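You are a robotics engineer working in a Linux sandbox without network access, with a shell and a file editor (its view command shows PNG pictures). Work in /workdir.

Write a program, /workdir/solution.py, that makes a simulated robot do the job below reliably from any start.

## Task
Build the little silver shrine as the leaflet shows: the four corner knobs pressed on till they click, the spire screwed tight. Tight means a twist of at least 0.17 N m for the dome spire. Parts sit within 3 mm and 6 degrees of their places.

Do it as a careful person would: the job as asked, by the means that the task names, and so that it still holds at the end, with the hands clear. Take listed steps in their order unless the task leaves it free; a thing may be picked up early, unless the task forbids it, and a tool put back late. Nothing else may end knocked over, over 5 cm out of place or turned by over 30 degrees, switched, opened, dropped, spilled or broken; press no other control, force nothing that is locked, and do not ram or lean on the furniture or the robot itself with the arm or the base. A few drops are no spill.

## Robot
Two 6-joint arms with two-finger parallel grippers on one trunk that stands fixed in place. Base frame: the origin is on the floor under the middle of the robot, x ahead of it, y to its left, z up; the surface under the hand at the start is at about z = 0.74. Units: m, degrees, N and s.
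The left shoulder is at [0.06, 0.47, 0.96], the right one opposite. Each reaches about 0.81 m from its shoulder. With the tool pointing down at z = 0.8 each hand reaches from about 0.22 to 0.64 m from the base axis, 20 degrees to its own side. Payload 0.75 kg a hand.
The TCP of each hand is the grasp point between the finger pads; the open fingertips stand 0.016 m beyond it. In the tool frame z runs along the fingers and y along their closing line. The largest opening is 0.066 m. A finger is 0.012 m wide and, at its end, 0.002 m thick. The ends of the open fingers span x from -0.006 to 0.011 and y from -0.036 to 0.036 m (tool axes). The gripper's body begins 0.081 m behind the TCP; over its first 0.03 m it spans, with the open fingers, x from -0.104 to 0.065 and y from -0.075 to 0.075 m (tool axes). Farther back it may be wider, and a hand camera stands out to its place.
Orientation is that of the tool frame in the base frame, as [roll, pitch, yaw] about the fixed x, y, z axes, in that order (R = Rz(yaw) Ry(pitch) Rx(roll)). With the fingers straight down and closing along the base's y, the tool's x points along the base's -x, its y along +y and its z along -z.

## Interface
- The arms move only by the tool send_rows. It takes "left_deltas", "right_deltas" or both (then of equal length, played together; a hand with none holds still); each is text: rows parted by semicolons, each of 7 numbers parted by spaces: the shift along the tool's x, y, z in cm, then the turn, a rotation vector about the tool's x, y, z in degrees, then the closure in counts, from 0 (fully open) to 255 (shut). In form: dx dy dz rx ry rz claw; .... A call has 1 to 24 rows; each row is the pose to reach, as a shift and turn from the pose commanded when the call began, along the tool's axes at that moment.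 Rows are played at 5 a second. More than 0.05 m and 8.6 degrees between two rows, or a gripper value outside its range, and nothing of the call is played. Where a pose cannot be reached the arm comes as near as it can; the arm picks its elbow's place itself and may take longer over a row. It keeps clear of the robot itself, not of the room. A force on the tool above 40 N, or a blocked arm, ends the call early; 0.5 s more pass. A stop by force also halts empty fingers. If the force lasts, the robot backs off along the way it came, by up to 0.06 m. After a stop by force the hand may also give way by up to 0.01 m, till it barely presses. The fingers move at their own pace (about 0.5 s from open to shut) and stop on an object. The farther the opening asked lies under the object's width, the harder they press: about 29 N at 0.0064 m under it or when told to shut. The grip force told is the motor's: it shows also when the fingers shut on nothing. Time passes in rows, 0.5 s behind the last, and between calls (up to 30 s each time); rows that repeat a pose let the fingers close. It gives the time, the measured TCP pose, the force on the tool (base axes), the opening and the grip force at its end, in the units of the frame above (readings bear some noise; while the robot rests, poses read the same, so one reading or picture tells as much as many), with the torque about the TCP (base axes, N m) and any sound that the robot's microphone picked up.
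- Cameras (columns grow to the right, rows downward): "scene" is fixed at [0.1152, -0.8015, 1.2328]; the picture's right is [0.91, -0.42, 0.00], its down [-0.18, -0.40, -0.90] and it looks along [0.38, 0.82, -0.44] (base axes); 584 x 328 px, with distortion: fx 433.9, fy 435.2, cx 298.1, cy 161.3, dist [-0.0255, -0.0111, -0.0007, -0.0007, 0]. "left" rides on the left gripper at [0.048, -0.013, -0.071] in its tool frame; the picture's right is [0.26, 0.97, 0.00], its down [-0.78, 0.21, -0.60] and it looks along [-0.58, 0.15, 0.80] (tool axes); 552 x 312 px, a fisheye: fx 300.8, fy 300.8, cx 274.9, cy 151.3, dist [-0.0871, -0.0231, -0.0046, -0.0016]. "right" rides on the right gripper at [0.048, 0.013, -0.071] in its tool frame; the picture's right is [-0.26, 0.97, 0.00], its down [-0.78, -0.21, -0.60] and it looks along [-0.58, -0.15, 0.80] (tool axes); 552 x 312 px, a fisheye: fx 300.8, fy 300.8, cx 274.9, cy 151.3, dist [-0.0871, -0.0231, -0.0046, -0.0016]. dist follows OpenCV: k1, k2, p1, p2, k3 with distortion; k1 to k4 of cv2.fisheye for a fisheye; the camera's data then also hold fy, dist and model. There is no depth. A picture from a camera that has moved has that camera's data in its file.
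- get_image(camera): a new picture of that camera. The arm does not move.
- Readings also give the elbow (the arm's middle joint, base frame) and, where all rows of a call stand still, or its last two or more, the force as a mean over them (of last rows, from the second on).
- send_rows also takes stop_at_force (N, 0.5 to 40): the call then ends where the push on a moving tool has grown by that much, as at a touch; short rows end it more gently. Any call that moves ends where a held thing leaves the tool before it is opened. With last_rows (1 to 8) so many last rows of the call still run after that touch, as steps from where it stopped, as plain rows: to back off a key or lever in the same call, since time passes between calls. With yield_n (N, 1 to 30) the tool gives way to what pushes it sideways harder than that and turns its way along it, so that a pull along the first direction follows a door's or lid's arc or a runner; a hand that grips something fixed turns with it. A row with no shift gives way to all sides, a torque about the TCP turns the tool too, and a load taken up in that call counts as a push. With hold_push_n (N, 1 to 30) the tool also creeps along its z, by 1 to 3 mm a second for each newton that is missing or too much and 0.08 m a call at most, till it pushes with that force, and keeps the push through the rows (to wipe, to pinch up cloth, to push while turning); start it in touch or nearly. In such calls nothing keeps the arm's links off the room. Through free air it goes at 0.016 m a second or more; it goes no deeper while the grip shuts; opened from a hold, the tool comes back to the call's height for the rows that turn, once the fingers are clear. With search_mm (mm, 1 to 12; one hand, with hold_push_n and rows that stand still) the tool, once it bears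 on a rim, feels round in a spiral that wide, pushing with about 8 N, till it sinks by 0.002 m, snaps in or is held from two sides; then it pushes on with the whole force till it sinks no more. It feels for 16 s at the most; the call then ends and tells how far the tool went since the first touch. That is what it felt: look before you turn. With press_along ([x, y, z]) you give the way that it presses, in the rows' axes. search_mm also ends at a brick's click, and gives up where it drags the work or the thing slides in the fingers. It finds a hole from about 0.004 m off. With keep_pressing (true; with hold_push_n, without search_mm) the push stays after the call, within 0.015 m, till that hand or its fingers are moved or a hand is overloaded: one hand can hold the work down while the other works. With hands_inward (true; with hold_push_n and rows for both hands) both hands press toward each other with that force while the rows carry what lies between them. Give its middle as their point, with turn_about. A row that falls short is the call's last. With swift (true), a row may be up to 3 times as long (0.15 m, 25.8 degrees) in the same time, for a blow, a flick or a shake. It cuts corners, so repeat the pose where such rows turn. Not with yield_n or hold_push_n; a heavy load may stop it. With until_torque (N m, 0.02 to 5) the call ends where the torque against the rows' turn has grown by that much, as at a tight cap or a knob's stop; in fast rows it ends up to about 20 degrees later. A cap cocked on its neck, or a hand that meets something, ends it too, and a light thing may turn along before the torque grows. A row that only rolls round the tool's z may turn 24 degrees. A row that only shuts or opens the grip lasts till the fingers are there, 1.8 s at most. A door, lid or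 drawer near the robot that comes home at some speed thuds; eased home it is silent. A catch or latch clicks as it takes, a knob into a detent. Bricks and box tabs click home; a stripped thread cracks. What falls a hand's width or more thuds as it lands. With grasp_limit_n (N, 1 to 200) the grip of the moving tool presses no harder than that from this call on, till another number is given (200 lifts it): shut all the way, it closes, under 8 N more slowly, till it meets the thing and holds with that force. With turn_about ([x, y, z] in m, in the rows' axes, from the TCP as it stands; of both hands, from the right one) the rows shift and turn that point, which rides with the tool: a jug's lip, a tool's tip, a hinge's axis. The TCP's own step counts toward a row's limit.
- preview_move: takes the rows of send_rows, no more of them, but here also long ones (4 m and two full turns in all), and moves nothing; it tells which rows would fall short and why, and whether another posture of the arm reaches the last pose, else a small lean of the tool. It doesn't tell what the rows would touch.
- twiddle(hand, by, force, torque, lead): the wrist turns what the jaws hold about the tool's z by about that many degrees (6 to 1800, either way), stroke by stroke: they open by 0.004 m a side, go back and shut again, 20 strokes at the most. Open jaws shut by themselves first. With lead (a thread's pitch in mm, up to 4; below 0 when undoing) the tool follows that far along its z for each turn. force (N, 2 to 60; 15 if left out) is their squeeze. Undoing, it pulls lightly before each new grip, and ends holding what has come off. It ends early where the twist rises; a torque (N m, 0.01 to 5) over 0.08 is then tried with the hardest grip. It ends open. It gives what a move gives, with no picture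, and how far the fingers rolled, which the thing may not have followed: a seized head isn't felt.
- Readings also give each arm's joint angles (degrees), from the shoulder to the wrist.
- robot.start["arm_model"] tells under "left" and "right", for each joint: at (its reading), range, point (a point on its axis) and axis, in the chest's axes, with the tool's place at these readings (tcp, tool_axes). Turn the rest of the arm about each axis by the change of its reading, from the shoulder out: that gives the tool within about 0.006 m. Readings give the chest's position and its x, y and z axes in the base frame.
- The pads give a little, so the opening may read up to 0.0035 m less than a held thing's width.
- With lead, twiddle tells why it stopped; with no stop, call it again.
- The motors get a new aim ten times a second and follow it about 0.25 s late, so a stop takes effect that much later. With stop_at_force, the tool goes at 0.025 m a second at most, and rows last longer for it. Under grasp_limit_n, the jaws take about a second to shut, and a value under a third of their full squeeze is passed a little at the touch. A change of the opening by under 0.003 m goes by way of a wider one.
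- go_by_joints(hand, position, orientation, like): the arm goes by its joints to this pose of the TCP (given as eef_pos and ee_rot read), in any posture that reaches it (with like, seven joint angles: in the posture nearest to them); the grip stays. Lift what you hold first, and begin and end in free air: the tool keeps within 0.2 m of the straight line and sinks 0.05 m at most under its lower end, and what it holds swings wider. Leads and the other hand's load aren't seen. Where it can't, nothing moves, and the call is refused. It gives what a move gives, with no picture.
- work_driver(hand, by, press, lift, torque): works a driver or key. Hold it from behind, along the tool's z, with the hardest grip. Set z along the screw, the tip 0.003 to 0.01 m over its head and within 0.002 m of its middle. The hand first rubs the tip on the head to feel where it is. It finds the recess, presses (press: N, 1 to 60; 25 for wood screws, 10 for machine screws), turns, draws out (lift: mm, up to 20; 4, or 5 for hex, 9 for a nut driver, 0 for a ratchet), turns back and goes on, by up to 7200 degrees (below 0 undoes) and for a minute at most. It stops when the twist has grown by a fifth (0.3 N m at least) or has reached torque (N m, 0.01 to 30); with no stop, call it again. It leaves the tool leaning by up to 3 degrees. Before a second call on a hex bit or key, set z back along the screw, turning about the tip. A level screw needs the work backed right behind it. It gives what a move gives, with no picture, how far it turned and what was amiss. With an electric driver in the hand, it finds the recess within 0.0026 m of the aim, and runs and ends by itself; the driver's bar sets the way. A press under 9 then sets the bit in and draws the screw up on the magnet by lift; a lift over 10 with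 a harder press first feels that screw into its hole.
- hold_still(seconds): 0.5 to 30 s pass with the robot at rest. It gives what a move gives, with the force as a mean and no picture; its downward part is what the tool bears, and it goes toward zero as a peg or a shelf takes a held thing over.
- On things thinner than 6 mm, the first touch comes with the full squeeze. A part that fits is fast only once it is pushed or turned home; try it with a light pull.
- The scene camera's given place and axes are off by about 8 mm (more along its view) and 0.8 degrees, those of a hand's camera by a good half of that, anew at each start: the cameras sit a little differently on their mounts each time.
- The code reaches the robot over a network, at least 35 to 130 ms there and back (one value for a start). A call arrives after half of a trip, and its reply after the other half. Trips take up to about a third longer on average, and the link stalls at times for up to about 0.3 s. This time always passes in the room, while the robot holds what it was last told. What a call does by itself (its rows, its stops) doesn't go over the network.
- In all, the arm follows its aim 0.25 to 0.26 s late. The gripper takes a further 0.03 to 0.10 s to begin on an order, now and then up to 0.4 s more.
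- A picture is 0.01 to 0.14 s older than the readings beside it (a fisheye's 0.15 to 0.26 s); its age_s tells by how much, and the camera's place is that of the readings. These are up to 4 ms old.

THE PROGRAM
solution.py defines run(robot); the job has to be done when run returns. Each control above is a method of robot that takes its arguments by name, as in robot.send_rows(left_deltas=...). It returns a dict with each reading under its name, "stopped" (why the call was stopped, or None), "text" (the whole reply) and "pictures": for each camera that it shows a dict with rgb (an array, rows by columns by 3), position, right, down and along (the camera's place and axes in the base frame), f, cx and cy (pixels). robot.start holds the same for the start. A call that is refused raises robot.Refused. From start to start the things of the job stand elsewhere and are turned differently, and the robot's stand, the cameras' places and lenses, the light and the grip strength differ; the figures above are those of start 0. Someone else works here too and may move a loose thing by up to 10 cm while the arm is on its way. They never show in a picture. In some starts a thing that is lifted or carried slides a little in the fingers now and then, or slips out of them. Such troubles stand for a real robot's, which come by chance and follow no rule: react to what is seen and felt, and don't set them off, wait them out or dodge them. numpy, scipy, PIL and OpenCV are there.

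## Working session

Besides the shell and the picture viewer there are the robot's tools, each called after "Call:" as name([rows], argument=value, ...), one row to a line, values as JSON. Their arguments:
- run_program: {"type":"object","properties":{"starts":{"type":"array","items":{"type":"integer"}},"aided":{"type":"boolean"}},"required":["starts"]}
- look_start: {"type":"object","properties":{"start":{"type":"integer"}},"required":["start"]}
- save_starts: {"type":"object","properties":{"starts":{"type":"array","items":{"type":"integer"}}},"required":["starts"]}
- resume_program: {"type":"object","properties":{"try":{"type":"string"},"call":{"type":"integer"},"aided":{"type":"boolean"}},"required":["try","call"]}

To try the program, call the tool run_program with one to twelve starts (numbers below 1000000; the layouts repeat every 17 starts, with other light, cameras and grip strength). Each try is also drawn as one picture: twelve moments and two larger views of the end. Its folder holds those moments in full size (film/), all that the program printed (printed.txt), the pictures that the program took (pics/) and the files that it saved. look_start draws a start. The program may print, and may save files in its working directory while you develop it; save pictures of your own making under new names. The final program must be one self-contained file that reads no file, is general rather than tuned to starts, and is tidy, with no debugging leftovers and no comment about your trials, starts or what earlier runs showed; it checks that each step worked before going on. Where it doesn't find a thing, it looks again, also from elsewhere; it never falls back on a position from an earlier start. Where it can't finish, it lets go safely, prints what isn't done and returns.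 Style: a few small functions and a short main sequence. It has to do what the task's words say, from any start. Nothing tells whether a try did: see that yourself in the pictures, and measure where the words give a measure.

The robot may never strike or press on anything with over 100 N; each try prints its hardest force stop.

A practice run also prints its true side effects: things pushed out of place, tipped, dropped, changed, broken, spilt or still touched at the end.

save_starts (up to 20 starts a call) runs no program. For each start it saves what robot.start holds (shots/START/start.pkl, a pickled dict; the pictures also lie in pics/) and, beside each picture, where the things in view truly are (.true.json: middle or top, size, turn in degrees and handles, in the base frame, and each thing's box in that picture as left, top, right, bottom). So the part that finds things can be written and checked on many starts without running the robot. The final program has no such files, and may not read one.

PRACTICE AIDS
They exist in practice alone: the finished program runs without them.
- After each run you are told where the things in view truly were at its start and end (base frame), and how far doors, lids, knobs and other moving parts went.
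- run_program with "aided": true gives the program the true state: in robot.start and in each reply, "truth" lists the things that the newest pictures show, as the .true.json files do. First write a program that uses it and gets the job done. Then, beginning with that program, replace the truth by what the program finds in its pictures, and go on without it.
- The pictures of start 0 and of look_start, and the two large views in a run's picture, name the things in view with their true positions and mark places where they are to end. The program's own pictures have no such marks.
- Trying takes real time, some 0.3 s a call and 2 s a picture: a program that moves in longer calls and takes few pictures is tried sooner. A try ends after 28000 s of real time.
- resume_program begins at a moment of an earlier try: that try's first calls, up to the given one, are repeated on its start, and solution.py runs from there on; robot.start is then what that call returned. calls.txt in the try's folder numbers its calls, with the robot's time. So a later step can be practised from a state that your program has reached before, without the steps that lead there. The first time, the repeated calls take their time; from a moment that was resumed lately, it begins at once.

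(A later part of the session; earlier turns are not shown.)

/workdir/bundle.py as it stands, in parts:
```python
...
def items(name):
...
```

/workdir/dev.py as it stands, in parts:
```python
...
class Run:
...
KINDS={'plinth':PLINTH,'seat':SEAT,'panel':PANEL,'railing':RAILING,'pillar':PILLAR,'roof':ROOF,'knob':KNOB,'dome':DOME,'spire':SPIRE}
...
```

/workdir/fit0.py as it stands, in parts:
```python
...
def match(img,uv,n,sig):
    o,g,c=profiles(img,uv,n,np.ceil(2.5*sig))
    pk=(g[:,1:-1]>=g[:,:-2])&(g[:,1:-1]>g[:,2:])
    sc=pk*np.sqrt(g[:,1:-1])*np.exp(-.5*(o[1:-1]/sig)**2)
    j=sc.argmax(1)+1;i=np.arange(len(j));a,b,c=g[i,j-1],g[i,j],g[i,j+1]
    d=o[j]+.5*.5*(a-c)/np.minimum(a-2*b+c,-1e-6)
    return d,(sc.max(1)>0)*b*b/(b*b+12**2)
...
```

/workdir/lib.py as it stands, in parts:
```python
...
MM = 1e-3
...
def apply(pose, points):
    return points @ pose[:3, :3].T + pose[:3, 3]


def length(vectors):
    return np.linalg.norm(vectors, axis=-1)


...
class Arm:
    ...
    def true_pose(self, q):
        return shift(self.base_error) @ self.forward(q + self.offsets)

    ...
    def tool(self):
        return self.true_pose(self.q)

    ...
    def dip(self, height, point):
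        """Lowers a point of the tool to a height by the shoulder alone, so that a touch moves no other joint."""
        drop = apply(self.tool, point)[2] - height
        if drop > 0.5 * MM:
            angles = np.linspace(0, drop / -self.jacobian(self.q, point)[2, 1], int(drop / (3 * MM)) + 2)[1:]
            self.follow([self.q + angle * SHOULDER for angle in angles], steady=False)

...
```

```bash
cd /workdir && cat hook.py dev.py ed.py mkres.py lg.sh track.py; ls runs; df -h . | tail -1
```

```text
# ---- development only
import pickle, time, sys, traceback, functools
np.set_printoptions(precision=2, suppress=True, linewidth=220)
LOG = []; DEV = open('dev.txt', 'w'); U6 = np.repeat([MM, DEG], 3); STATE = dict(truth=[], t=0, n=0, quiet=0)
KINDS = {k.name.split()[-1]: k for k in LARGEST_FIRST}
SHAPES = {id(k.shape): k.name for k in LARGEST_FIRST + [RING_HOLDER, PANEL.holder, RAILING.holder]}
def say(*a): print('[%d]' % STATE['n'], *a, file=DEV, flush=True)
def vec(T): return np.r_[T[:3,3]/MM, turn_of(T)/DEG]
def extra(r): return [l for l in r['text'].split('\n') if l and not l.startswith(('left_','right_','chest','time_s','left j','right j','truth','stops so far','stopped in'))]
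def tag(name, **kw): LOG.append(dict(call='tag', name=name, n=STATE['n'], **kw))
def slim(r, n):
    r = dict(r); r['pictures'] = {k: dict(v) for k, v in r.get('pictures', {}).items()}
    for k, v in r['pictures'].items(): cv2.imwrite('p%04d_%s.png' % (n, k), np.asarray(v.pop('rgb'), np.uint8)[..., ::-1])
    return r
class Tap:
    def __init__(s, robot): s.robot = robot; s.start = robot.start; s.Refused = robot.Refused; LOG.append(dict(call='start', n=0, reply=slim(robot.start, 0)))
    def __getattr__(s, name):
        def call(**kw):
            STATE['n'] += 1; n = STATE['n']
            r = getattr(s.robot, name)(**kw); LOG.append(dict(call=name, n=n, args=kw, reply=slim(r, n)))
            if 'truth' in r and name == 'get_image': STATE['truth'] = r['truth']
            if 'time_s' in r: STATE['t'] = r['time_s']; STATE['reply'] = r
            e = extra(r)
            if name != 'get_image' and (e or r.get('stopped')): say('      #', name, r.get('stopped'), e)
            return r
        return call
def force(arm): return np.array(STATE['reply'][arm.side + '_contact_force'])
def twist(arm): return np.array(STATE['reply'][arm.side + '_wrist_torque'])
def true_of(kind, near):
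    T = [t for t in STATE['truth'] if KINDS.get(t['name'].split()[-1]) is kind]
    if T: t = min(T, key=lambda t: length(np.array(t['centre']) - near)); return 'TRUE %s y%s t%s' % (t['centre'], t['yaw'], t['tilt'])
    return ''
def wrap(name, before=None, after=None, owner=None):
    f = getattr(owner, name) if owner else globals()[name]
    @functools.wraps(f)
    def g(*a, **k):
        c = before(*a, **k) if before else None; t = time.process_time()
        try: r = f(*a, **k)
        except Exception as e:
            if not getattr(e, 'said', 0): say('!! in', name, repr(e)); e.said = 1; isinstance(e, Trouble) or say(traceback.format_exc())
            raise
        STATE['dt'] = time.process_time() - t
        if after: after(r, c, *a, **k)
        return r
    setattr(owner, name, g) if owner else globals().__setitem__(name, g)
def _looked(p, c, self):
    LOG[-1].update(side=self.side, q=self.q, opening=self.opening, offsets=self.offsets, base=self.base_error, mount=self.mount); p.n = STATE['n']
wrap('look', after=_looked, owner=Arm)
_Fit = Fit
class Fit(_Fit):
    def __init__(s, picture, shape, guess, *a, **k):
        _Fit.__init__(s, picture, shape, guess, *a, **k); who = sys._getframe(1).f_code.co_name
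        if who not in ('<listcomp>', 'sight_plinth'):
            tag('fit', who=who, kind=SHAPES.get(id(shape)), guess=guess, pose=s.pose, pic=getattr(picture, 'n', 0), score=s.score, seen=s.seen)
            say('    %s %s %.2f %.2f' % (who, SHAPES.get(id(shape)), s.score, s.seen), step_to(guess, s.pose)/U6)
def snapshot(bench):
    key = lambda k: [PANEL.holder, RAILING.holder, RING_HOLDER].index(k)
    return dict(n=STATE['n'], parts=[(p.kind.name, p.pose, p.place) for p in bench.parts], holders=[(key(h.kind), h.pose) for h in bench.holders], board=bench.board, easel=bench.easel, surveys=bench.surveys,
                unparked=[a.side for a in bench.unparked], arms=[(a.shoulder, a.offsets, a.base_error, a.mount, a.claw, a.aim, a.sounds) for a in bench.arms])
def checkpoint(bench, label): tag('checkpoint', label=label, state=snapshot(bench))
def _stock(r, c, bench):
    say('STOCK t=%.0f cpu %.0f' % (STATE['t'], STATE['dt']), len(bench.parts), 'board', bench.board.ravel()/MM, 'easel', bench.easel*[1, 1000])
    for a in bench.arms: say('  ', a.side, a.offsets/DEG, a.base_error/MM, step_to(nominal_mount(a.sign), a.mount)/U6)
    for p in bench.parts: say('  ', p.kind.name, apply(p.pose, (p.kind.low + p.kind.high)/2).round(3).tolist(), 'tilt %.0f yaw %.0f' % (np.arccos(p.pose[2,2].clip(-1, 1))/DEG, np.arctan2(p.pose[1,0], p.pose[0,0])/DEG), 'built' if p.place is not None else '')
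wrap('take_stock', before=lambda b: tag('survey'), after=_stock)
wrap('sight_plinth', after=lambda r, c, *a: say('  plinth', vec(r[0]), np.array([f.score for p, f in r[1]])))
def _move(bench, m):
    checkpoint(bench, m.part.kind.name); T = m.part.pose @ m.grasp.tool
    say('== %s %s %s from' % (m.part.kind.name, m.arm.side, 'down' if m.goal.base is None else 'onto ' + m.goal.base.kind.name), (m.part.at/MM).round(), 'to', (m.goal.pose[:3,3]/MM).round(), 'cost %.1f skew %.0f lean %.0f/%.0f t=%.0f cpu %.0f' % (m.cost, m.grasp.skew/DEG, np.arccos(-m.grasp.tool[2,2])/DEG, np.arccos(min(1, -T[2,2]))/DEG, STATE['t'], STATE['dt']))
wrap('next_move'); wrap('carry_out', before=_move); wrap('set_in'); wrap('pick'); wrap('see_base'); wrap('best_spin'); wrap('click_knobs')
wrap('see_loose', after=lambda r, c, b, part, p: say('  loose', apply(part.pose, (part.kind.low + part.kind.high)/2).round(3).tolist(), true_of(part.kind, part.at)))
wrap('see_held', after=lambda r, c, arm, p: say('  held at', apply(arm.hold, arm.grasp.point)/MM, 'open %.1f' % (arm.opening/MM)))
wrap('take_hold', before=lambda arm, part, g: part.pose @ g.entry, after=lambda r, c, arm, part, g: say('  shut %.1f' % (arm.opening/MM), step_to(c, arm.tool)/U6, force(arm)))
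def _gap(name):
    def f(r, c, arm, *a, **k):
        if 'seat' in STATE and arm.load: say('    ' + name, (arm.load.at - STATE['seat'][:3,3])/MM, turn_of(arm.load.pose @ inverse(STATE['seat']))/DEG, force(arm))
    return f
for _n in ('line_up', 'dip', 'slide', 'stir', 'lean'): wrap(_n, after=_gap(_n), owner=Arm)
def _sink(arm, seat): STATE['seat'] = seat; _gap('start')(0, 0, arm)
wrap('sink', before=_sink, after=lambda r, c, arm, seat: say('  sink', r))
wrap('release', before=lambda b, a: STATE.pop('seat', 0)); wrap('let_go', before=lambda b, a: (STATE.pop('seat', 0), say('LET GO')))
wrap('check_seated', after=lambda r, c, b, part, p: say('  seated', apply(part.pose, (part.kind.low + part.kind.high)/2).round(3).tolist(), true_of(part.kind, part.at), true_of(PLINTH, part.at)))
wrap('screw_tight', before=lambda b: (checkpoint(b, 'screw'), say('== screw t=%.0f' % STATE['t'])))
wrap('roll', after=lambda r, c, arm, *a, **k: say('  roll', '%.1f' % (arm.q[5]/DEG), arm.tool[:3,3]/MM, force(arm), twist(arm), 'open %.1f' % (arm.opening/MM), k))
wrap('draw_near', before=lambda b: say('== drag', vec(b.plinth.pose)), after=lambda r, c, b: say('  dragged', vec(b.plinth.pose), b.builder.distance(b.plinth.at), true_of(PLINTH, b.plinth.at)))
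wrap('grip_in_place', before=lambda b, p: say('== regrip', p.kind.name))
_plan_way = plan_way
def plan_way(bench, arm, goal):
    try: return _plan_way(bench, arm, goal)
    except Trouble:
        say('!! no way'); tag('noway', state=snapshot(bench), side=arm.side, q=arm.q, hold=arm.hold, load=arm.load and bench.parts.index(arm.load), goal=goal, opening=arm.opening); raise
def restore(bench, st):
    bench.parts = [Part(KINDS[n.split()[-1]], np.array(p), None if pl is None else np.array(pl)) for n, p, pl in st['parts']]
    bench.holders = [Part([PANEL.holder, RAILING.holder, RING_HOLDER][k], np.array(p)) for k, p in st['holders']]
    bench.board, bench.easel, bench.surveys = np.array(st['board']), np.array(st['easel']), st['surveys']; bench.unparked = [a for a in bench.arms if a.side in st['unparked']]
    for a, (sh, off, be, mo, claw, aim, sounds) in zip(bench.arms, st['arms']):
        a.shoulder, a.offsets, a.base_error, a.mount, a.claw, a.aim, a.sounds = np.array(sh), np.array(off), np.array(be), np.array(mo), claw, None if aim is None else np.array(aim), sounds
_run = run
def run(robot):
    t = time.process_time()
    try: _run(Tap(robot))
    finally:
        print('cpu', round(time.process_time() - t), 'calls', STATE['n'], 't', STATE['t']); say('END t=%.0f' % STATE['t']); pickle.dump(LOG, open('log.pkl', 'wb'))
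from lib import *
import pickle,json,glob,time
np.set_printoptions(precision=2,suppress=True,linewidth=200)
def fake(side,start=0):
    class R: pass
    R.start=pickle.load(open(f'/workdir/shots/{start%17}/start.pkl','rb'));return Arm(R,side)
def overlay(pic,items,sc=3,pad=15,camera=None,full=False,text='',**kw):
    cam=pic.pose if camera is None else camera
    T=[Trace(pic,cam,s,p,**kw) for s,p in items];A=np.vstack([t.pixels for t in T]+[np.zeros((0,2))])
    if full or not len(A):x0,y0,x1,y1=0,0,552,312
    else:x0,y0=np.maximum(A.min(0)-pad,0).astype(int);x1,y1=(A.max(0)+pad).astype(int)
    im=cv2.resize(pic.rgb[y0:y1,x0:x1,::-1].astype(np.uint8),None,fx=sc,fy=sc,interpolation=cv2.INTER_CUBIC)
    for t in T:
        for u,o in zip(t.pixels,t.outline):cv2.circle(im,tuple(((u-[x0,y0]+.5)*sc*4-2).astype(int)),3,(255,0,255) if o else (255,128,0),-1,cv2.LINE_AA,2)
    if text:cv2.putText(im,text,(3,14),0,.5,(0,255,255),1)
    return im
def sheet(ims,cols,f='/workdir/v/a.png'):
    h=max(i.shape[0] for i in ims);w=max(i.shape[1] for i in ims);rows=(len(ims)+cols-1)//cols
    M=np.zeros((rows*h,cols*w,3),np.uint8)
    for k,i in enumerate(ims): M[k//cols*h:k//cols*h+i.shape[0],k%cols*w:k%cols*w+i.shape[1]]=i
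    cv2.imwrite(f,M)
def truth(start):
    th={}
    for c in ['scene','left','right']:
        for t in json.load(open(f'/workdir/shots/{start%17}/pics/000_{c}.true.json'))['things']: th[(t['name'],tuple(t['centre']))]=t
    return [th[k] for k in sorted(th)]
def oldpic(arm,p):
    arm.q=arm.backward(np.block([[p['tcp'][1],p['tcp'][0][:,None]],[0,0,0,1]]));arm.opening=p['w'];return Picture(p,arm)
def vec(T):return np.r_[T[:3,3]/MM,turn_of(T)/DEG]
class Run:
    def __init__(s,name):
        s.dir=glob.glob(f'/workdir/runs/{name}')[0];s.L=pickle.load(open(s.dir+'/log.pkl','rb'));s.start=s.L[0]['reply'];s.arms={h:Arm(s,h) for h in('right','left')}
        s.P={l['n']:l for l in s.L if l['call']=='get_image' and 'side' in l};s.final()
    def final(s):
        for l in s.P.values():a=s.arms[l['side']];a.offsets,a.base_error,a.mount=l['offsets'],l['base'],l['mount']
    def pic(s,n):
        l=s.P[n];a=s.arms[l['side']];a.q,a.opening=l['q'],l['opening'];d=dict(l['reply']['pictures'][l['side']]);d['rgb']=cv2.imread(s.dir+'/p%04d_%s.png'%(n,l['side']))[...,::-1];p=Picture(d,a);p.n=n;return p
    def tagged(s):
        out=[];t=None
        for l in s.L:
            if l['call']=='tag':t=l;out.append((l,[]))
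            elif l['call']=='get_image' and out:out[-1][1].append(l['n'])
        return out
KINDS={'plinth':PLINTH,'seat':SEAT,'panel':PANEL,'railing':RAILING,'pillar':PILLAR,'roof':ROOF,'knob':KNOB,'dome':DOME,'spire':SPIRE}
def true_bench(N,upto=None):
    class R: pass
    R.start=pickle.load(open(f'/workdir/shots/{N%17}/start.pkl','rb'));b=Bench(R)
    for t in truth(N):
        k=KINDS[t['name'].split()[-1]];P=shift(t['centre'])@turn(t['yaw']*DEG*Z)@turn(t['tilt']*DEG*Y)@shift(-t['size'][2]/2*Z)
        if k is PLINTH:P=P@shift([0,.009,0])
        b.parts.append(Part(k,P,np.eye(4) if k is PLINTH else None))
    c=np.mean([p.at[:2] for p in b.loose(PILLAR)],0)+[.055,.17];b.board=np.array([c-[.16,.32],c+[.16,.32]]);b.easel=np.array([0,max(c[0]+.185,max(p.at[0] for p in b.parts)+.03)])
    b.holders=[Part(p.kind.holder,p.pose) for p in b.parts if p.kind.holder]
    for k in LEAFLET[:LEAFLET.index(upto)] if upto else ():
        for p,pl in zip(b.loose(k),k.places):p.place=pl;p.pose=b.plinth.pose@pl
    return b
def why(b,arm,tool,opening,points,rise,level=0):
    g,h=b.gaps(tool,opening,points,level)
    return 'tilt %.0f room %.0f %.0f %.0f gap %.1f(easel %.0f robot %.0f) h %.1f cost %.1f'%(np.arccos(-tool[2,2].clip(-1,1))/DEG,arm.room(tool)/DEG,arm.room(raised(tool,rise))/DEG,arm.room(backed(tool,.025))/DEG,g.min()/MM,g[-2*(len(FINGER_CORNERS)*2+len(HAND_CORNERS)):-(len(FINGER_CORNERS)*2+len(HAND_CORNERS))].min()/MM,g[-(len(FINGER_CORNERS)*2+len(HAND_CORNERS)):].min()/MM,h/MM,pose_cost(b,arm,tool,opening,points,rise,level))

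_h=open('/workdir/hook.py').read();exec(_h[_h.index('def restore'):_h.index('_run = run')])
def bench_at(st,N=0):
    class R: pass
    R.start=pickle.load(open(f'/workdir/shots/{N%17}/start.pkl','rb'));b=Bench(R);restore(b,st);return b
import os;os.chdir('/workdir')
def sub(f,a,b,n=1):
    f=f if '.' in f else [os.path.join('src',x) for x in os.listdir('src') if x.startswith(f+'_')][0]
    s=open(f).read();assert a in s,(f,a);open(f,'w').write(s.replace(a,b) if n==0 else s.replace(a,b,n))
def between(f,a,b,new):
    f=f if '.' in f else [os.path.join('src',x) for x in os.listdir('src') if x.startswith(f+'_')][0]
    s=open(f).read();i=s.index(a);j=s.index(b,i+1) if b else len(s);open(f,'w').write(s[:i]+new+s[j:])
# mkres.py try call -> x_res.py: resumed(robot) gives a Bench in the state of the last checkpoint at or before that call
import sys,pickle,numpy as np
L=pickle.load(open(f'runs/{sys.argv[1]}/log.pkl','rb'));n=int(sys.argv[2])
def plain(x):
    if isinstance(x,dict):return {k:plain(v) for k,v in x.items()}
    if isinstance(x,(list,tuple)):return [plain(v) for v in x]
    if isinstance(x,(np.ndarray,np.generic)):return x.tolist()
    return x
c=[l for l in L if l['call']=='tag' and 'state' in l and l['n']<=n][-1]
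start={k:v for k,v in L[0]['reply'].items() if k not in('pictures','truth','text')}
claw={'right':0,'left':0}
for l in L:
    if l['n']<=n and l['call']=='send_rows':
        for s in claw:
            if s+'_deltas' in l['args']:claw[s]=int(l['args'][s+'_deltas'].split()[-1])
print('checkpoint',c.get('label'),c['n'],claw)
open('x_res.py','w').write(f'''RES = {plain(dict(state=c['state'],start=start,claw=claw,n=n))!r}
def resumed(robot):
    tap = Tap(robot); tap.start = dict(RES['start'], pictures={{}}); LOG[0]['reply'] = tap.start; STATE['n'] = RES['n']
    bench = Bench(tap); restore(bench, RES['state']); reply = tap.hold_still(seconds=0.5)
    for a in bench.arms:
        a.note(reply); a.claw = RES['claw'][a.side]
        if RES['state']['n'] != RES['n']: a.aim = None
    return bench
def run(robot):
    try: experiment(resumed(robot))
    except Exception: say(traceback.format_exc()); print(traceback.format_exc()[-300:])
    finally: say('END t=%.0f' % STATE['t']); pickle.dump(LOG, open('log.pkl', 'wb'))
''')
# lg.sh run from to  : dev log lines between call numbers, without survey noise
awk -v a=$2 -v b=$3 '{n=substr($1,2)+0; if(n>=a&&n<=b)print}' runs/$1/dev.txt | grep -vE "sight_plinth plinth|find_mount" | sed 's/  */ /g; s/\[ /[/g; s/(the readings are from.*//' | cut -c1-${4:-170}
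# track.py run : prints when things truly moved (aided runs), with the step in progress
import sys,pickle,numpy as np,re
for run in sys.argv[1:]:
    L=pickle.load(open(f'/workdir/runs/{run}/log.pkl','rb'));known={};label='';print('==',run);last={}
    for l in L:
        if l['call']=='tag' and l['name']=='checkpoint':label=l['label']
        T=l.get('reply',{}).get('truth',[]) if l['call'] in('get_image','start') else [];T=[t for t in T if 'tilt' in t]
        for t in T:
            k=t['name'];c=np.array(t['centre']);K=known.setdefault(k,[])
            same=[u for u in T if u['name']==k]
            d=[np.linalg.norm(c-x[0]) for x in K]
            if d and min(d)<0.0026 and abs(K[int(np.argmin(d))][1]-t['tilt'])<3:K[int(np.argmin(d))][2]=l['n'];continue
            if d and min(d)<0.02:
                i=int(np.argmin(d));old=K[i];K[i]=[c,t['tilt'],l['n']]
                if k.split()[-1]!=label.split()[-1] or old[2]<last.get('n',0):print(f'  [{old[2]}..{l["n"]}] during {label}: {k} {old[0]} -> {((c-old[0])*1000).round()} tilt {t["tilt"]}')
            else:
                K.append([c,t['tilt'],l['n']])
                if l['n']>60 and k.split()[-1]!=(label.split() or [''])[-1]:print(f'  [..{l["n"]}] during {label}: {k} NEW {c} tilt {t["tilt"]}')
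        if l['call']=='tag' and l['name']=='checkpoint':last=l
002_start1
003_start3
004_start20
004_start3
005_start20
005_start3
005_start37
005_start54
006_start19
006_start3
006_start38
006_start57
006_start76
006_start95
007_start10
007_start8
007_start9
008_start8
008_start9
009_start10
009_start11
009_start13
009_start16
009_start5
009_start7
009_start8
009_start9
010_start0
010_start1
011_start0
011_start1
011_start10
011_start13
011_start2
011_start6
011_start8
011_start9
012_start8
013_start10
/dev/vda        252G  3.5G   78G   5% /
```

```bash
cd /workdir && cat > st1.py <<'E'
import sys,re,glob,numpy as np
rows={}
for f in sorted(glob.glob('runs/%s_*/dev.txt'%sys.argv[1])):
    kind=None;seq=[]
    for l in open(f):
        m=re.search(r'== (?:\w+ )?(\w+) (right|left) (onto|down)',l)
        if m:kind=m.group(1)
        m=re.match(r'\[(\d+)\]\s+(start|line_up|dip|stir|slide|lean) \[([^\]]*)\] \[([^\]]*)\]',l)
        if m:
            if m.group(2)=='start':seq=[]
            seq.append((m.group(2),np.array(m.group(3).split(),float),np.array(m.group(4).split(),float)))
        m=re.match(r'\[(\d+)\]\s+sink (\w+)',l)
        if m:
            d=[s for s in seq if s[0]=='dip'][0];ns=sum(s[0]=='stir' for s in seq)
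            rows.setdefault(kind,[]).append('%s/%s dip(%.1f %.1f %.1f) st%d end(%.1f %.1f %.1f)%s'%(f.split('start')[1][:-8],m.group(1),*d[1],ns,*seq[-1][1],'' if m.group(2)=='True' else ' FAIL'))
for k,v in rows.items():
    print(k)
    for i in range(0,len(v),3):print('  '+' | '.join(v[i:i+3]))
E
python3 st1.py 011
```

```text
seat
  0/127 dip(-0.8 0.1 7.0) st0 end(-0.5 0.3 2.1) | 1/117 dip(1.1 0.4 7.4) st1 end(-0.2 0.2 1.1) | 10/75 dip(-0.2 -0.7 7.4) st1 end(-0.5 -0.9 1.3)
  13/118 dip(0.3 0.6 5.4) st0 end(0.9 1.2 1.5) | 2/77 dip(0.5 -0.2 4.5) st0 end(0.4 -0.9 0.1) | 6/191 dip(-1.1 -0.1 8.3) st1 end(-0.9 -2.5 -0.7)
  8/71 dip(0.5 -0.5 4.4) st0 end(0.5 -0.6 1.1) | 9/86 dip(-0.7 -1.5 9.3) st1 end(-1.2 -2.1 2.1)
panel
  0/149 dip(-1.0 0.3 9.3) st0 end(-0.9 0.8 -1.3) | 1/146 dip(-0.3 -0.2 10.5) st0 end(0.2 0.5 3.0) | 10/102 dip(0.0 -0.4 9.3) st0 end(0.4 0.6 -0.8)
  13/141 dip(-0.6 0.5 8.5) st0 end(0.3 1.1 0.5) | 2/98 dip(-1.1 0.6 7.1) st0 end(-0.7 -0.3 -1.7) | 6/217 dip(-0.8 -0.4 9.0) st0 end(-0.3 0.3 1.6)
  8/99 dip(-1.4 -1.7 11.0) st0 end(-0.1 0.2 -0.9) | 9/116 dip(0.7 -0.1 8.5) st0 end(1.3 0.7 1.3)
railing
  0/567 dip(1.5 0.5 9.8) st0 end(0.5 -0.3 -0.9) | 1/215 dip(1.0 0.8 16.6) st1 end(-0.4 1.3 3.6) | 1/239 dip(-0.5 -0.3 11.0) st1 end(0.2 -0.2 0.6)
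  10/129 dip(-0.1 -0.6 11.5) st1 end(0.4 -0.4 0.9) | 10/159 dip(-0.8 -0.8 11.3) st1 end(0.2 -0.3 -0.3) | 13/167 dip(-0.7 -0.8 11.0) st1 end(-0.7 -0.9 0.8)
  13/190 dip(0.1 0.7 10.1) st0 end(0.7 0.4 -0.9) | 2/133 dip(-1.8 -0.8 9.0) st0 end(-1.1 0.3 0.6) | 2/163 dip(-0.1 -0.2 7.5) st0 end(0.9 0.4 -0.9)
  8/125 dip(-0.2 -0.6 10.1) st0 end(0.4 -0.4 -0.4) | 8/154 dip(-0.9 0.8 11.1) st1 end(-0.7 1.0 -0.1) | 9/147 dip(-0.6 -0.6 11.4) st1 end(-1.0 -0.9 0.6)
  9/170 dip(2.0 2.2 14.5) st1 end(-1.5 -1.1 1.6)
pillar
  1/273 dip(-1.0 -0.5 10.7) st0 end(-0.6 -0.7 1.8) | 1/298 dip(-0.7 -0.5 8.2) st0 end(-0.1 -0.4 0.1) | 1/327 dip(-0.8 -0.9 10.7) st0 end(0.4 -0.1 0.9)
  1/357 dip(-0.8 -0.4 8.5) st0 end(0.1 -0.1 0.5) | 10/185 dip(-0.6 -1.1 9.4) st0 end(0.2 -0.2 0.5) | 10/212 dip(-1.4 -1.3 10.2) st0 end(-0.3 -0.1 0.1)
  10/242 dip(-0.7 -1.6 9.9) st0 end(-0.3 0.1 -0.4) | 10/264 dip(0.4 -0.9 8.5) st0 end(0.6 -0.1 -0.2) | 13/220 dip(-0.6 -1.7 11.6) st1 end(-1.3 -3.0 0.7)
  13/249 dip(-0.5 0.7 8.3) st0 end(0.5 1.0 1.3) | 13/274 dip(1.4 -0.2 9.8) st0 end(0.8 -0.9 0.1) | 13/303 dip(-0.9 -0.6 10.3) st0 end(0.2 0.3 1.5)
  2/192 dip(0.3 0.3 3.9) st0 end(0.1 -0.6 -0.2) | 2/224 dip(2.7 1.1 20.6) st4 end(10.0 -3.4 17.7) FAIL | 2/243 dip(-1.4 0.6 17.2) st4 end(4.1 -5.1 4.8)
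  2/280 dip(-1.7 -1.5 9.8) st0 end(-0.2 -0.5 -0.8) | 2/308 dip(2.8 2.2 10.7) st4 end(13.6 13.2 -0.6) | 8/181 dip(-1.5 -1.3 9.9) st0 end(-0.3 -0.4 -0.2)
  8/210 dip(-1.2 -1.4 9.6) st0 end(-0.1 0.2 -0.2) | 8/235 dip(-1.9 0.3 9.6) st0 end(-0.4 -0.1 -0.6) | 8/265 dip(0.5 0.5 9.3) st0 end(1.1 0.7 -0.7)
  9/202 dip(-2.0 -2.0 9.2) st0 end(-0.1 -1.3 -1.1) | 9/230 dip(-1.7 0.6 10.0) st0 end(-0.8 -0.2 -1.4) | 9/258 dip(-1.6 -0.7 9.9) st0 end(-1.0 -0.5 0.2)
  9/286 dip(-0.8 -1.8 9.3) st0 end(-0.5 -0.2 -0.7)
roof
  1/454 dip(-0.2 -0.7 9.3) st0 end(0.8 -0.3 2.1) | 10/292 dip(-0.4 0.5 9.1) st0 end(1.1 2.7 2.0) | 13/403 dip(0.8 -0.3 17.4) st4 end(8.4 -1.0 15.0) FAIL
  13/413 dip(0.3 1.5 15.9) st2 end(4.2 3.7 2.7) | 2/334 dip(1.9 2.0 15.2) st4 end(15.6 3.2 8.5) FAIL | 2/345 dip(0.6 0.1 16.5) st4 end(10.2 3.3 16.2) FAIL
  2/361 dip(0.4 1.4 16.2) st4 end(8.7 5.5 16.4) FAIL | 2/434 dip(-0.8 -1.2 6.1) st0 end(0.0 -0.5 0.7) | 8/366 dip(-0.5 -2.2 8.3) st0 end(0.2 -0.4 0.3)
  9/394 dip(1.9 0.7 15.2) st4 end(11.0 -0.4 13.5) FAIL | 9/401 dip(-1.1 -0.9 8.6) st0 end(-0.2 -0.1 0.3)
knob
  1/478 dip(2.0 0.4 6.6) st0 end(1.9 0.5 -0.8) | 1/500 dip(1.2 0.8 4.9) st0 end(0.5 0.2 0.1) | 1/525 dip(-0.2 0.7 8.4) st4 end(3.8 3.3 5.0) FAIL
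  1/532 dip(-0.1 -0.3 4.5) st0 end(0.4 -0.9 0.3) | 1/570 dip(0.2 -1.3 6.0) st0 end(1.1 0.2 -0.2) | 10/315 dip(0.1 -1.8 4.7) st0 end(0.0 -1.5 0.5)
  10/347 dip(-1.2 -0.8 3.6) st0 end(-1.5 -0.7 -0.7) | 10/373 dip(0.1 -0.3 4.1) st0 end(-0.1 -0.4 0.1) | 10/403 dip(0.5 -0.3 5.5) st0 end(1.4 1.2 -2.5)
  13/445 dip(-0.2 -1.8 4.2) st0 end(-0.8 -1.8 0.5) | 13/472 dip(0.7 -0.4 10.0) st4 end(2.5 4.7 10.0) FAIL | 13/487 dip(-0.9 -0.5 10.5) st4 end(4.8 5.2 10.5) FAIL
  13/504 dip(-0.6 0.5 10.3) st4 end(4.8 7.8 10.4) FAIL | 13/591 dip(-0.8 -0.6 3.9) st0 end(-0.6 -0.4 0.2) | 13/621 dip(-0.8 -0.6 5.7) st0 end(0.5 0.5 -1.5)
  13/655 dip(-1.2 0.2 6.4) st0 end(-0.2 1.3 -0.4) | 2/461 dip(0.6 1.3 5.9) st0 end(1.9 3.0 1.3) | 2/500 dip(1.5 0.1 6.7) st0 end(-0.2 3.2 1.7)
  2/528 dip(-0.9 -0.0 4.6) st0 end(-1.5 -0.5 -2.2) | 2/554 dip(0.3 -1.0 5.2) st0 end(2.0 -0.1 -0.0) | 8/389 dip(1.0 0.9 6.3) st0 end(1.3 1.7 -0.2)
  8/415 dip(-0.1 0.3 6.2) st0 end(1.4 2.5 2.6) | 8/442 dip(-0.3 0.5 4.7) st0 end(-0.4 -1.0 -0.6) | 8/463 dip(-0.6 -1.0 4.2) st0 end(-1.3 -1.7 1.3)
  9/430 dip(-0.5 0.0 4.9) st0 end(-1.8 -1.1 -0.9) | 9/455 dip(-1.8 1.2 5.4) st0 end(-0.5 0.8 0.1) | 9/488 dip(-0.0 0.5 8.9) st4 end(3.1 4.0 9.0) FAIL
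  9/505 dip(-1.8 -1.5 7.8) st4 end(5.4 7.8 7.1) FAIL | 9/519 dip(1.1 2.1 9.6) st4 end(3.3 3.6 0.0) | 9/547 dip(-1.6 -1.7 6.3) st0 end(-0.9 -1.3 -0.2)
dome
  1/630 dip(0.0 0.7 43.5) st0 end(-0.7 -0.2 0.4) | 10/430 dip(1.2 0.1 43.1) st0 end(1.2 0.2 -0.1) | 13/723 dip(1.3 0.5 43.8) st0 end(2.9 2.6 0.1)
  8/504 dip(2.3 -0.1 48.9) st4 end(10.5 5.8 -2.0) | 9/605 dip(-0.2 0.5 42.2) st0 end(0.7 1.5 -0.3)
spire
  1/679 dip(-1.0 -0.1 6.9) st1 end(0.4 0.5 2.3) | 10/512 dip(-0.1 -0.8 0.2) st0 end(0.4 -0.6 -1.9) | 13/754 dip(1.4 1.7 0.8) st0 end(1.4 1.5 0.7)
  8/601 dip(0.5 0.5 3.4) st0 end(0.2 0.3 -1.0) | 9/635 dip(0.1 -2.0 6.0) st2 end(2.1 -0.2 -1.5)
```

```bash
cd /workdir && bash lg.sh 011_start2 205 320 150 | grep -v "stir"
```

```text
[207] shut 13.4 [-1.07 -0.14 -0.33 0. 0.86 -0.4 ] [-2. -2.1 2.1]
[209] see_held pillar 0.78 0.47 [-0.86 -0.65 -1.24 0.38 -0.8 -0.01]
[209] see_held pillar 0.78 0.47 [-0.84 -0.66 -1.45 0.41 -0.89 -0.03]
[209] held at [1.53 -0.14 8.54] open 13.4
[211] see_held pillar 0.22 0.53 [-0.23 0.43 0.21 -0.38 0.35 -0.01]
[211] see_held pillar 0.24 0.53 [-0.41 0.63 0.79 -0.5 0.51 -0.08]
[211] held at [1.53 -0.14 8.54] open 14.6
[211] see_base plinth 0.81 0.49 [0.09 1.23 0.35 0.1 0.42 -0.22]
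[213] see_held pillar 0.25 0.51 [-0.18 0.77 -0.08 -0.38 0.35 -0.02]
[213] see_held pillar 0.30 0.51 [-0.88 0.31 0.41 1.01 -1.78 0.44]
[213] held at [1.53 -0.14 8.54] open 14.6
[213] see_base plinth 0.78 0.50 [-0.41 -0.54 -0.01 0.01 0.1 -0.07]
[213] start [0.83 2.69 23.38] [0.24 -0.42 -0.18] [0.6 1.9 -0.8]
[219] line_up [2.55 2.09 21.75] [0.25 -0.84 -0.18] [6.4 7.5 0. ]
[220] dip [2.66 1.05 20.56] [-0.11 -0.78 -0.17] [-6.3 -6.4 11.8]
[224] sink False
[225] slide [-1.99 -0.29 37.26] [0.01 0.22 0.03] [2.3 3.5 -0.8]
[226] see_held pillar 0.22 0.49 [1.79 -0.13 -0.29 0.18 1.43 -0.02]
[226] see_held pillar 0.26 0.51 [5.8 0.39 -0.67 0.09 4.9 -0.23]
[226] held at [1.53 -0.14 8.54] open 14.0
[226] see_base plinth 0.81 0.49 [0.3 0.07 -0.07 0.12 0.55 0.05]
[227] slide [0.56 -1.35 20.31] [-0.05 0. -0.07] [-1. -0.4 -1.1]
[228] see_held pillar 0.18 0.50 [1.6 0.08 0.03 -0.04 1.23 0. ]
[228] see_held pillar 0.26 0.52 [5.11 0.12 0.88 0.34 3.91 -0.28]
[228] held at [1.53 -0.14 8.54] open 14.0
[228] see_base plinth 0.80 0.50 [-0.42 -0.15 -0.15 -0.01 0.14 -0.05]
[228] start [0.61 -1.27 20.42] [-0.05 -0.18 -0.07] [-1. -0.4 -1.1]
[236] line_up [1.71 3. 22.79] [0.73 -0.37 -0.09] [0.2 0.7 -1.8]
[237] dip [-1.36 0.61 17.25] [0.07 0.53 -0.06] [-3.1 -2.9 12.2]
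[242] slide [4.56 -4.92 4.9 ] [-0.97 -0.13 0.05] [-0.7 -0.3 17.1]
[243] lean [4.06 -5.13 4.81] [-1.04 -0.07 0.05] [-3.4 -3. 12.9]
[243] sink True
[247] see_base plinth 0.72 0.53 [-0.35 -0.32 -0.16 0.11 0.53 0.51]
[247] check_seated pillar 0.66 0.88 [0.21 -0.7 -1.35 0.37 -0.31 -0.05]
[247] seated [0.408, -0.104, 0.833] TRUE [0.407, -0.103, 0.834] y-166.0 t0 TRUE [0.436, -0.15, 0.771] y-90.0 t0
[247] == pillar right onto plinth from [376. -351. 752.] to [482. -197. 775.] cost 0.3 skew 0 lean 0/0 t=459 cpu 0
[249] fit_from pillar 0.89 1.00 [-1.02 -0.13 0.02 -0.01 0.66 -0.05]
[249] loose [0.376, -0.351, 0.809] TRUE [0.375, -0.35, 0.81] y-90.0 t0
[264] shut 13.5 [-0.41 -0.77 -1.15 -0.64 0.49 0.01] [-2.4 -0.9 2.8]
[266] see_held pillar 0.79 0.48 [-1.04 0.45 -1.28 -0.51 -1.08 -0.02]
[266] see_held pillar 0.80 0.49 [-1.01 0.47 -1.48 -0.52 -1.16 -0.07]
[266] held at [2.17 -0.23 7.7 ] open 13.5
[268] see_held pillar 0.49 0.48 [-0.17 -0.11 0.16 0.07 -0.01 0.01]
[268] see_held pillar 0.49 0.48 [-0.2 -0.11 0.27 0.08 0.03 0. ]
[268] held at [2.02 -0.25 7.86] open 13.5
[268] see_base plinth 0.80 0.44 [0.49 -0.88 0.98 0.34 -0.47 -0.06]
[270] see_held pillar 0.49 0.48 [0.01 0.02 -0.19 -0.01 -0.08 0.01]
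[270] see_held pillar 0.47 0.48 [0.02 0.04 -0.27 -0.03 -0.12 0.06]
[270] held at [2.14 -0.25 7.67] open 13.5
[270] see_base plinth 0.77 0.43 [0.05 -0.02 0.22 0.18 -0.03 0.03]
[270] start [1.62 1.23 22.91] [0.13 -0.26 0.08] [-4.2 -2.8 -1.4]
[277] line_up [3. 1.9 22.6] [0.25 -0.65 -0.01] [7.1 3.9 -0.9]
[278] dip [-1.73 -1.53 9.75] [-0.91 0.62 -0.04] [-7.9 -4.2 1.6]
[279] slide [-0.37 -0.67 -0.69] [-0.91 0.62 0.06] [5. 4.5 11.7]
[280] lean [-0.24 -0.49 -0.79] [-0.86 0.54 0.06] [-5.6 -2.7 9.6]
[280] sink True
[284] see_base plinth 0.76 0.52 [-0.07 -0.28 -0.25 0.35 -0.18 -0.05]
[284] check_seated pillar 0.64 0.90 [-0.36 0.46 -0.81 -0.62 -0.09 0.11]
[284] seated [0.482, -0.199, 0.833] TRUE [0.482, -0.197, 0.834] y15.0 t0 TRUE [0.436, -0.15, 0.771] y-90.0 t0
[284] == pillar right onto plinth from [446. -291. 752.] to [408. -199. 776.] cost 0.0 skew 0 lean 0/0 t=510 cpu 0
[286] fit_from pillar 0.90 0.90 [-0.05 -0.59 -0.7 -0.02 -0.09 0.1 ]
[286] loose [0.446, -0.292, 0.808] TRUE [0.445, -0.29, 0.81] y-90.0 t0
[293] shut 13.6 [-0.36 0.5 -2.05 -0.31 0.82 0.15] [-2.6 -1.2 3.5]
[295] see_held pillar 0.68 0.48 [-0.33 0.36 -2.21 -0.42 -0.06 0.03]
[295] see_held pillar 0.68 0.48 [-0.3 0.38 -2.35 -0.41 -0.11 0.16]
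[295] held at [2.9 -0.19 6.66] open 13.6
[297] see_held pillar 0.60 0.48 [0.13 -0.34 -0.15 0.19 -0.02 -0.01]
[297] see_held pillar 0.59 0.48 [0.14 -0.37 -0.2 0.21 -0.04 -0.05]
[297] held at [3.05 -0.28 6.51] open 13.6
[297] see_base plinth 0.85 0.48 [-0.38 0.91 0.41 -0.15 0.02 0.13]
[299] see_held pillar 0.61 0.48 [-0.06 0.08 -0.02 -0.03 -0.05 0.01]
[299] see_held pillar 0.62 0.48 [-0.07 0.09 -0.02 -0.04 -0.05 0.04]
[299] held at [3.05 -0.24 6.49] open 13.6
[299] see_base plinth 0.83 0.47 [-0.08 -0.21 0.07 -0.13 -0.22 -0.01]
[299] start [0.36 -1.11 21.22] [0.24 0.1 -0.06] [-0.9 0.2 -0.7]
[301] line_up [2.54 2.13 22.24] [0.89 -0.23 -0.15] [-4.4 -3.9 -2.2]
[302] dip [2.8 2.25 10.65] [0.52 0.25 -0.16] [-5.5 -4.6 4.1]
[303] slide [9.61 8.12 9.99] [1.64 -1.19 -0.16] [4.1 4.6 18.6]
[308] lean [13.64 13.21 -0.59] [1.75 -2.11 0.23] [-4.4 -2.7 5.7]
[308] sink True
[312] see_base plinth 0.74 0.41 [0.29 -0.17 -0.21 -0.25 0.19 0.04]
[312] check_seated pillar 0.32 0.89 [0.52 1.04 -0.05 -0.56 1.14 -0.04]
[312] seated [0.409, -0.198, 0.834] TRUE [0.415, -0.189, 0.837] y-90.0 t12 TRUE [0.436, -0.15, 0.771] y-90.0 t0
[312] == roof right onto plinth from [489. 21. 752.] to [445. -151. 876.] cost 4.3 skew 0 lean 24/24 t=558 cpu 4
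[314] see_base plinth 0.63 0.04 [-0.9 -0.03 -0.03 -0.12 0. 0.27]
[316] fit_from roof 0.82 0.65 [-0.55 -1.68 0.41 -0.04 -0.22 -0.6 ]
[316] fit_from roof 0.82 0.65 [-0.55 -1.68 0.41 -0.04 -0.22 -0.6 ]
[316] loose [0.488, 0.019, 0.787] TRUE [0.487, 0.021, 0.787] y-31.0 t0
```

```bash
cd /workdir && cat sh.py | head -20; python3 sh.py 011_start2 2 1.3 209 211 226 299
```

```text
# sh.py run cols scale n[:x0,y0,x1,y1]...
import sys;from dev import *
d=glob.glob(f'/workdir/runs/{sys.argv[1]}')[0];ims=[]
for k in sys.argv[4:]:
    k=k.split(':');i=cv2.imread(glob.glob(d+'/p%04d_*.png'%int(k[0]))[0])
    if len(k)>1: x0,y0,x1,y1=map(int,k[1].split(','));i=i[y0:y1,x0:x1]
    i=cv2.resize(i,None,fx=float(sys.argv[3]),fy=float(sys.argv[3]),interpolation=cv2.INTER_CUBIC);cv2.putText(i,k[0],(3,14),0,0.5,(0,255,255),1);ims.append(i)
sheet(ims,int(sys.argv[2]))
```

View /workdir/v/a.png

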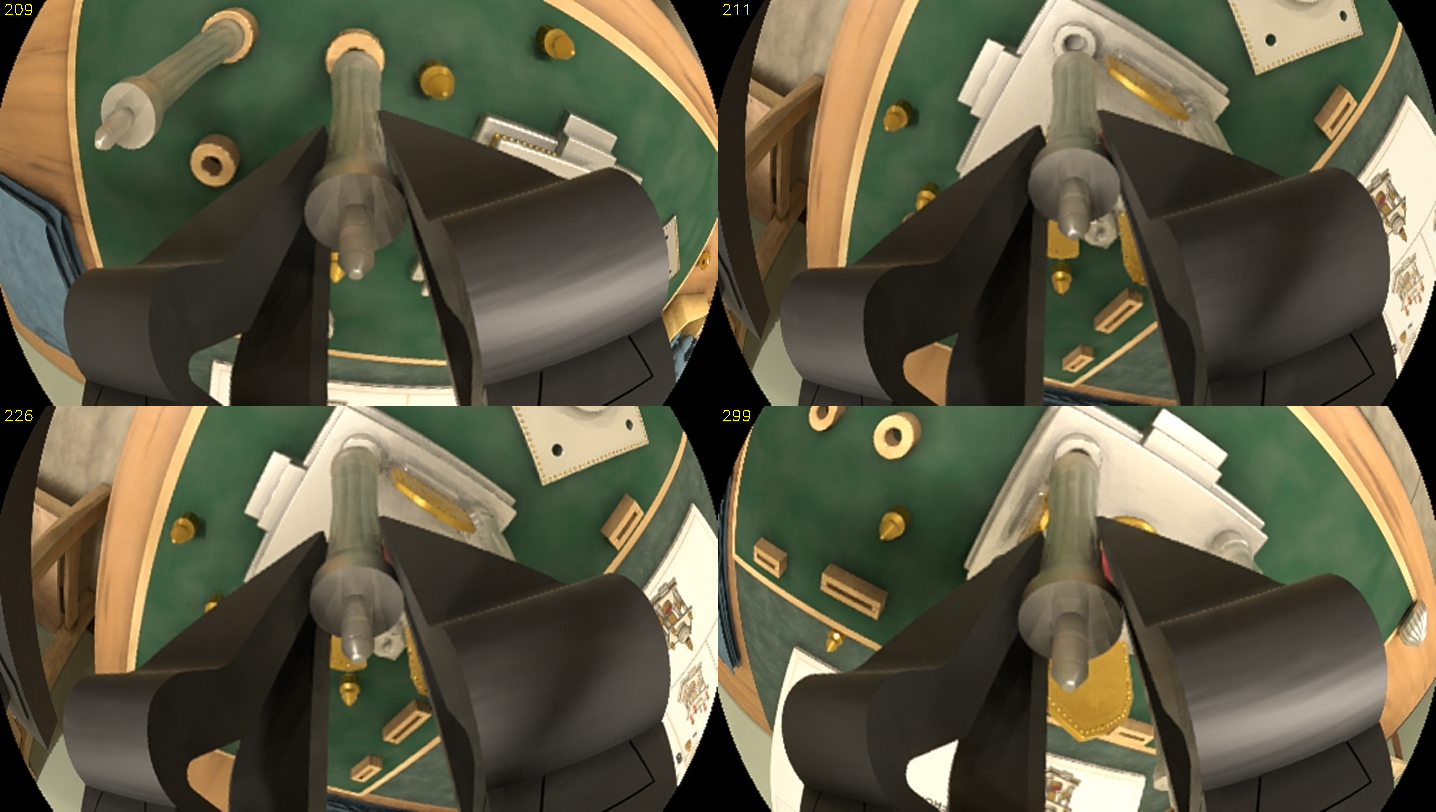

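```bash
cd /workdir && cat > st2.py <<'E'
import sys
from dev import *
for d in sorted(glob.glob('runs/%s_*'%sys.argv[1])):
    R=Run(d[5:]);prev=None;out=[]
    for l in R.L:
        if l['call']=='tag' and l['name']=='checkpoint':prev=None
        if l['call']=='tag' and l['name']=='fit' and l['who']=='see_held':
            if prev and prev[0]==l['pic']:continue
            P=R.P[l['pic']];a=R.arms[P['side']];tool=a.true_pose(P['q']);k=KINDS[l['kind'].split()[-1]]
            bel=apply(tool@l['pose'],(k.low+k.high)/2)
            T=[t for t in P['reply']['truth'] if t['name'].split()[-1]==l['kind'].split()[-1]]
            if not T:continue
            t=min(T,key=lambda t:length(np.array(t['centre'])-bel));e=(np.array(t['centre'])-bel)/MM
            if prev and (abs(e[2]-prev[1][2])>3 or l['score']<0.35 or abs(P['opening']-prev[2])>0.5*MM):
                print(d[5:],l['pic'],l['kind'],'score %.2f->%.2f'%(prev[3],l['score']),'err',prev[1].round(),e.round(),'tilt',prev[4],t['tilt'],'open %.1f %.1f'%(prev[2]/MM,P['opening']/MM))
            prev=(l['pic'],e,P['opening'],l['score'],t['tilt'])
E
OMP_NUM_THREADS=1 python3 st2.py 011
```

```text
011_start0 143 arched panel score 0.75->0.29 err [-1.  2.  1.] [-1.  1.  0.] tilt 0 1 open 2.5 2.5
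011_start0 145 arched panel score 0.29->0.33 err [-1.  1.  0.] [-1.  1. -0.] tilt 1 0 open 2.5 2.5
011_start0 560 side railing score 0.53->0.26 err [1. 2. 0.] [-1.  2. -1.] tilt 0 0 open 2.4 2.4
011_start0 562 side railing score 0.26->0.27 err [-1.  2. -1.] [-2.  2. -1.] tilt 0 0 open 2.4 2.4
011_start1 111 lotus seat score 0.63->0.66 err [-6. -3.  3.] [-7. -4.  0.] tilt 0 1 open 40.6 40.6
011_start1 133 arched panel score 0.65->0.37 err [-6. -2.  1.] [-6. -3. -3.] tilt 0 1 open 2.4 2.4
011_start1 207 side railing score 0.57->0.40 err [-5. -2.  2.] [-5. -3. -3.] tilt 0 3 open 2.5 2.5
011_start1 231 side railing score 0.65->0.28 err [-6. -2.  1.] [-6. -3. -0.] tilt 0 1 open 2.4 2.4
011_start1 233 side railing score 0.28->0.28 err [-6. -3. -0.] [-7. -3. -0.] tilt 1 0 open 2.4 2.4
011_start1 472 corner knob score 0.97->0.00 err [-7. -1.  1.] [-5. -3.  1.] tilt 1 1 open 14.9 14.9
011_start1 474 corner knob score 0.00->0.00 err [-5. -3.  1.] [-5. -3.  1.] tilt 1 1 open 14.9 14.9
011_start10 92 arched panel score 0.73->0.32 err [3. 5. 2.] [1. 2. 1.] tilt 1 0 open 3.0 3.0
011_start10 94 arched panel score 0.32->0.34 err [1. 2. 1.] [2. 1. 1.] tilt 0 1 open 3.0 3.0
011_start10 148 side railing score 0.88->0.28 err [3. 5. 1.] [1. 2. 1.] tilt 0 1 open 2.3 2.3
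011_start10 150 side railing score 0.28->0.30 err [1. 2. 1.] [1. 2. 1.] tilt 1 1 open 2.3 2.3
011_start13 136 arched panel score 0.37->0.31 err [-5. -3.  0.] [-4. -4.  0.] tilt 0 0 open 2.7 2.7
011_start13 158 side railing score 0.73->0.29 err [-1. -3.  2.] [-4. -2. -0.] tilt 0 2 open 2.2 2.2
011_start13 160 side railing score 0.29->0.25 err [-4. -2. -0.] [-4. -2. -1.] tilt 2 2 open 2.2 2.2
011_start13 184 side railing score 0.74->0.35 err [-5. -4.  1.] [-4. -1.  1.] tilt 0 1 open 2.6 2.6
011_start13 186 side railing score 0.35->0.33 err [-4. -1.  1.] [-5. -1.  1.] tilt 1 0 open 2.6 2.6
011_start13 613 corner knob score 1.00->0.97 err [-6. -4. -3.] [-5. -4.  0.] tilt 1 1 open 14.6 14.6
011_start13 642 corner knob score 0.97->0.86 err [-6. -1. -3.] [-6. -4. -0.] tilt 0 0 open 14.2 14.2
011_start13 683 dome score 0.55->0.66 err [ 1. -2. -4.] [-1. -1. -1.] tilt 16 1 open 55.0 54.9
011_start13 742 spire score 0.92->0.88 err [-3. -3.  1.] [-7. -5. -2.] tilt 0 0 open 24.3 24.3
011_start2 95 arched panel score 0.37->0.35 err [-0.  1.  1.] [-1.  1.  1.] tilt 1 1 open 2.8 2.8
011_start2 153 side railing score 0.61->0.19 err [0. 2. 1.] [-1.  1.  1.] tilt 0 1 open 2.4 2.4
011_start2 155 side railing score 0.19->0.23 err [-1.  1.  1.] [-0.  2.  0.] tilt 1 0 open 2.4 2.4
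011_start2 211 pillar score 0.78->0.22 err [-1.  0.  0.] [ 0.  1. -9.] tilt 0 2 open 13.4 14.6
011_start2 213 pillar score 0.22->0.25 err [ 0.  1. -9.] [-0. -0. -9.] tilt 2 2 open 14.6 14.6
011_start2 226 pillar score 0.25->0.22 err [-0. -0. -9.] [-1.  1. -7.] tilt 2 2 open 14.6 14.0
011_start2 228 pillar score 0.22->0.18 err [-1.  1. -7.] [-1.  1. -6.] tilt 2 2 open 14.0 14.0
011_start2 336 roof score 0.59->0.22 err [-0.  1. -1.] [ 1. -0. -2.] tilt 0 13 open 51.3 51.3
011_start2 338 roof score 0.22->0.22 err [ 1. -0. -2.] [ 0.  1. -2.] tilt 13 12 open 51.3 51.2
011_start2 347 roof score 0.22->0.32 err [ 0.  1. -2.] [-1.  1. -1.] tilt 12 1 open 51.2 50.6
011_start2 349 roof score 0.32->0.32 err [-1.  1. -1.] [-0.  1. -1.] tilt 1 0 open 50.6 50.6
011_start2 365 roof score 0.32->0.26 err [-0.  1. -1.] [ 1.  3. -7.] tilt 0 0 open 50.6 50.0
011_start2 454 corner knob score 0.95->0.07 err [0. 3. 1.] [-1.  1.  0.] tilt 1 3 open 14.3 13.6
011_start2 456 corner knob score 0.07->0.20 err [-1.  1.  0.] [-0.  2. -0.] tilt 3 3 open 13.6 13.6
011_start6 211 arched panel score 0.41->0.53 err [-3. 11.  2.] [-6.  7. -1.] tilt 0 1 open 2.9 2.9
011_start8 145 side railing score 0.56->0.10 err [3. 0. 0.] [ 1. -0.  0.] tilt 0 2 open 2.0 2.0
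011_start8 147 side railing score 0.10->0.06 err [ 1. -0.  0.] [1. 0. 0.] tilt 2 2 open 2.0 2.0
011_start8 408 corner knob score 0.59->0.33 err [2. 1. 0.] [2. 1. 0.] tilt 1 1 open 14.7 14.7
011_start9 163 side railing score 0.59->0.29 err [-3. -4.  1.] [-1. -3.  0.] tilt 0 3 open 2.5 2.5
011_start9 165 side railing score 0.29->0.18 err [-1. -3.  0.] [-1. -3. -0.] tilt 3 2 open 2.5 2.5
011_start9 418 corner knob score 0.65->0.06 err [-3. -2.  0.] [-0. -2.  2.] tilt 0 0 open 14.1 14.1
011_start9 449 corner knob score 0.83->0.13 err [-4. -1. -0.] [-1. -3.  1.] tilt 1 3 open 14.3 14.0
011_start9 451 corner knob score 0.13->0.28 err [-1. -3.  1.] [-2. -4.  1.] tilt 3 1 open 14.0 14.0
```

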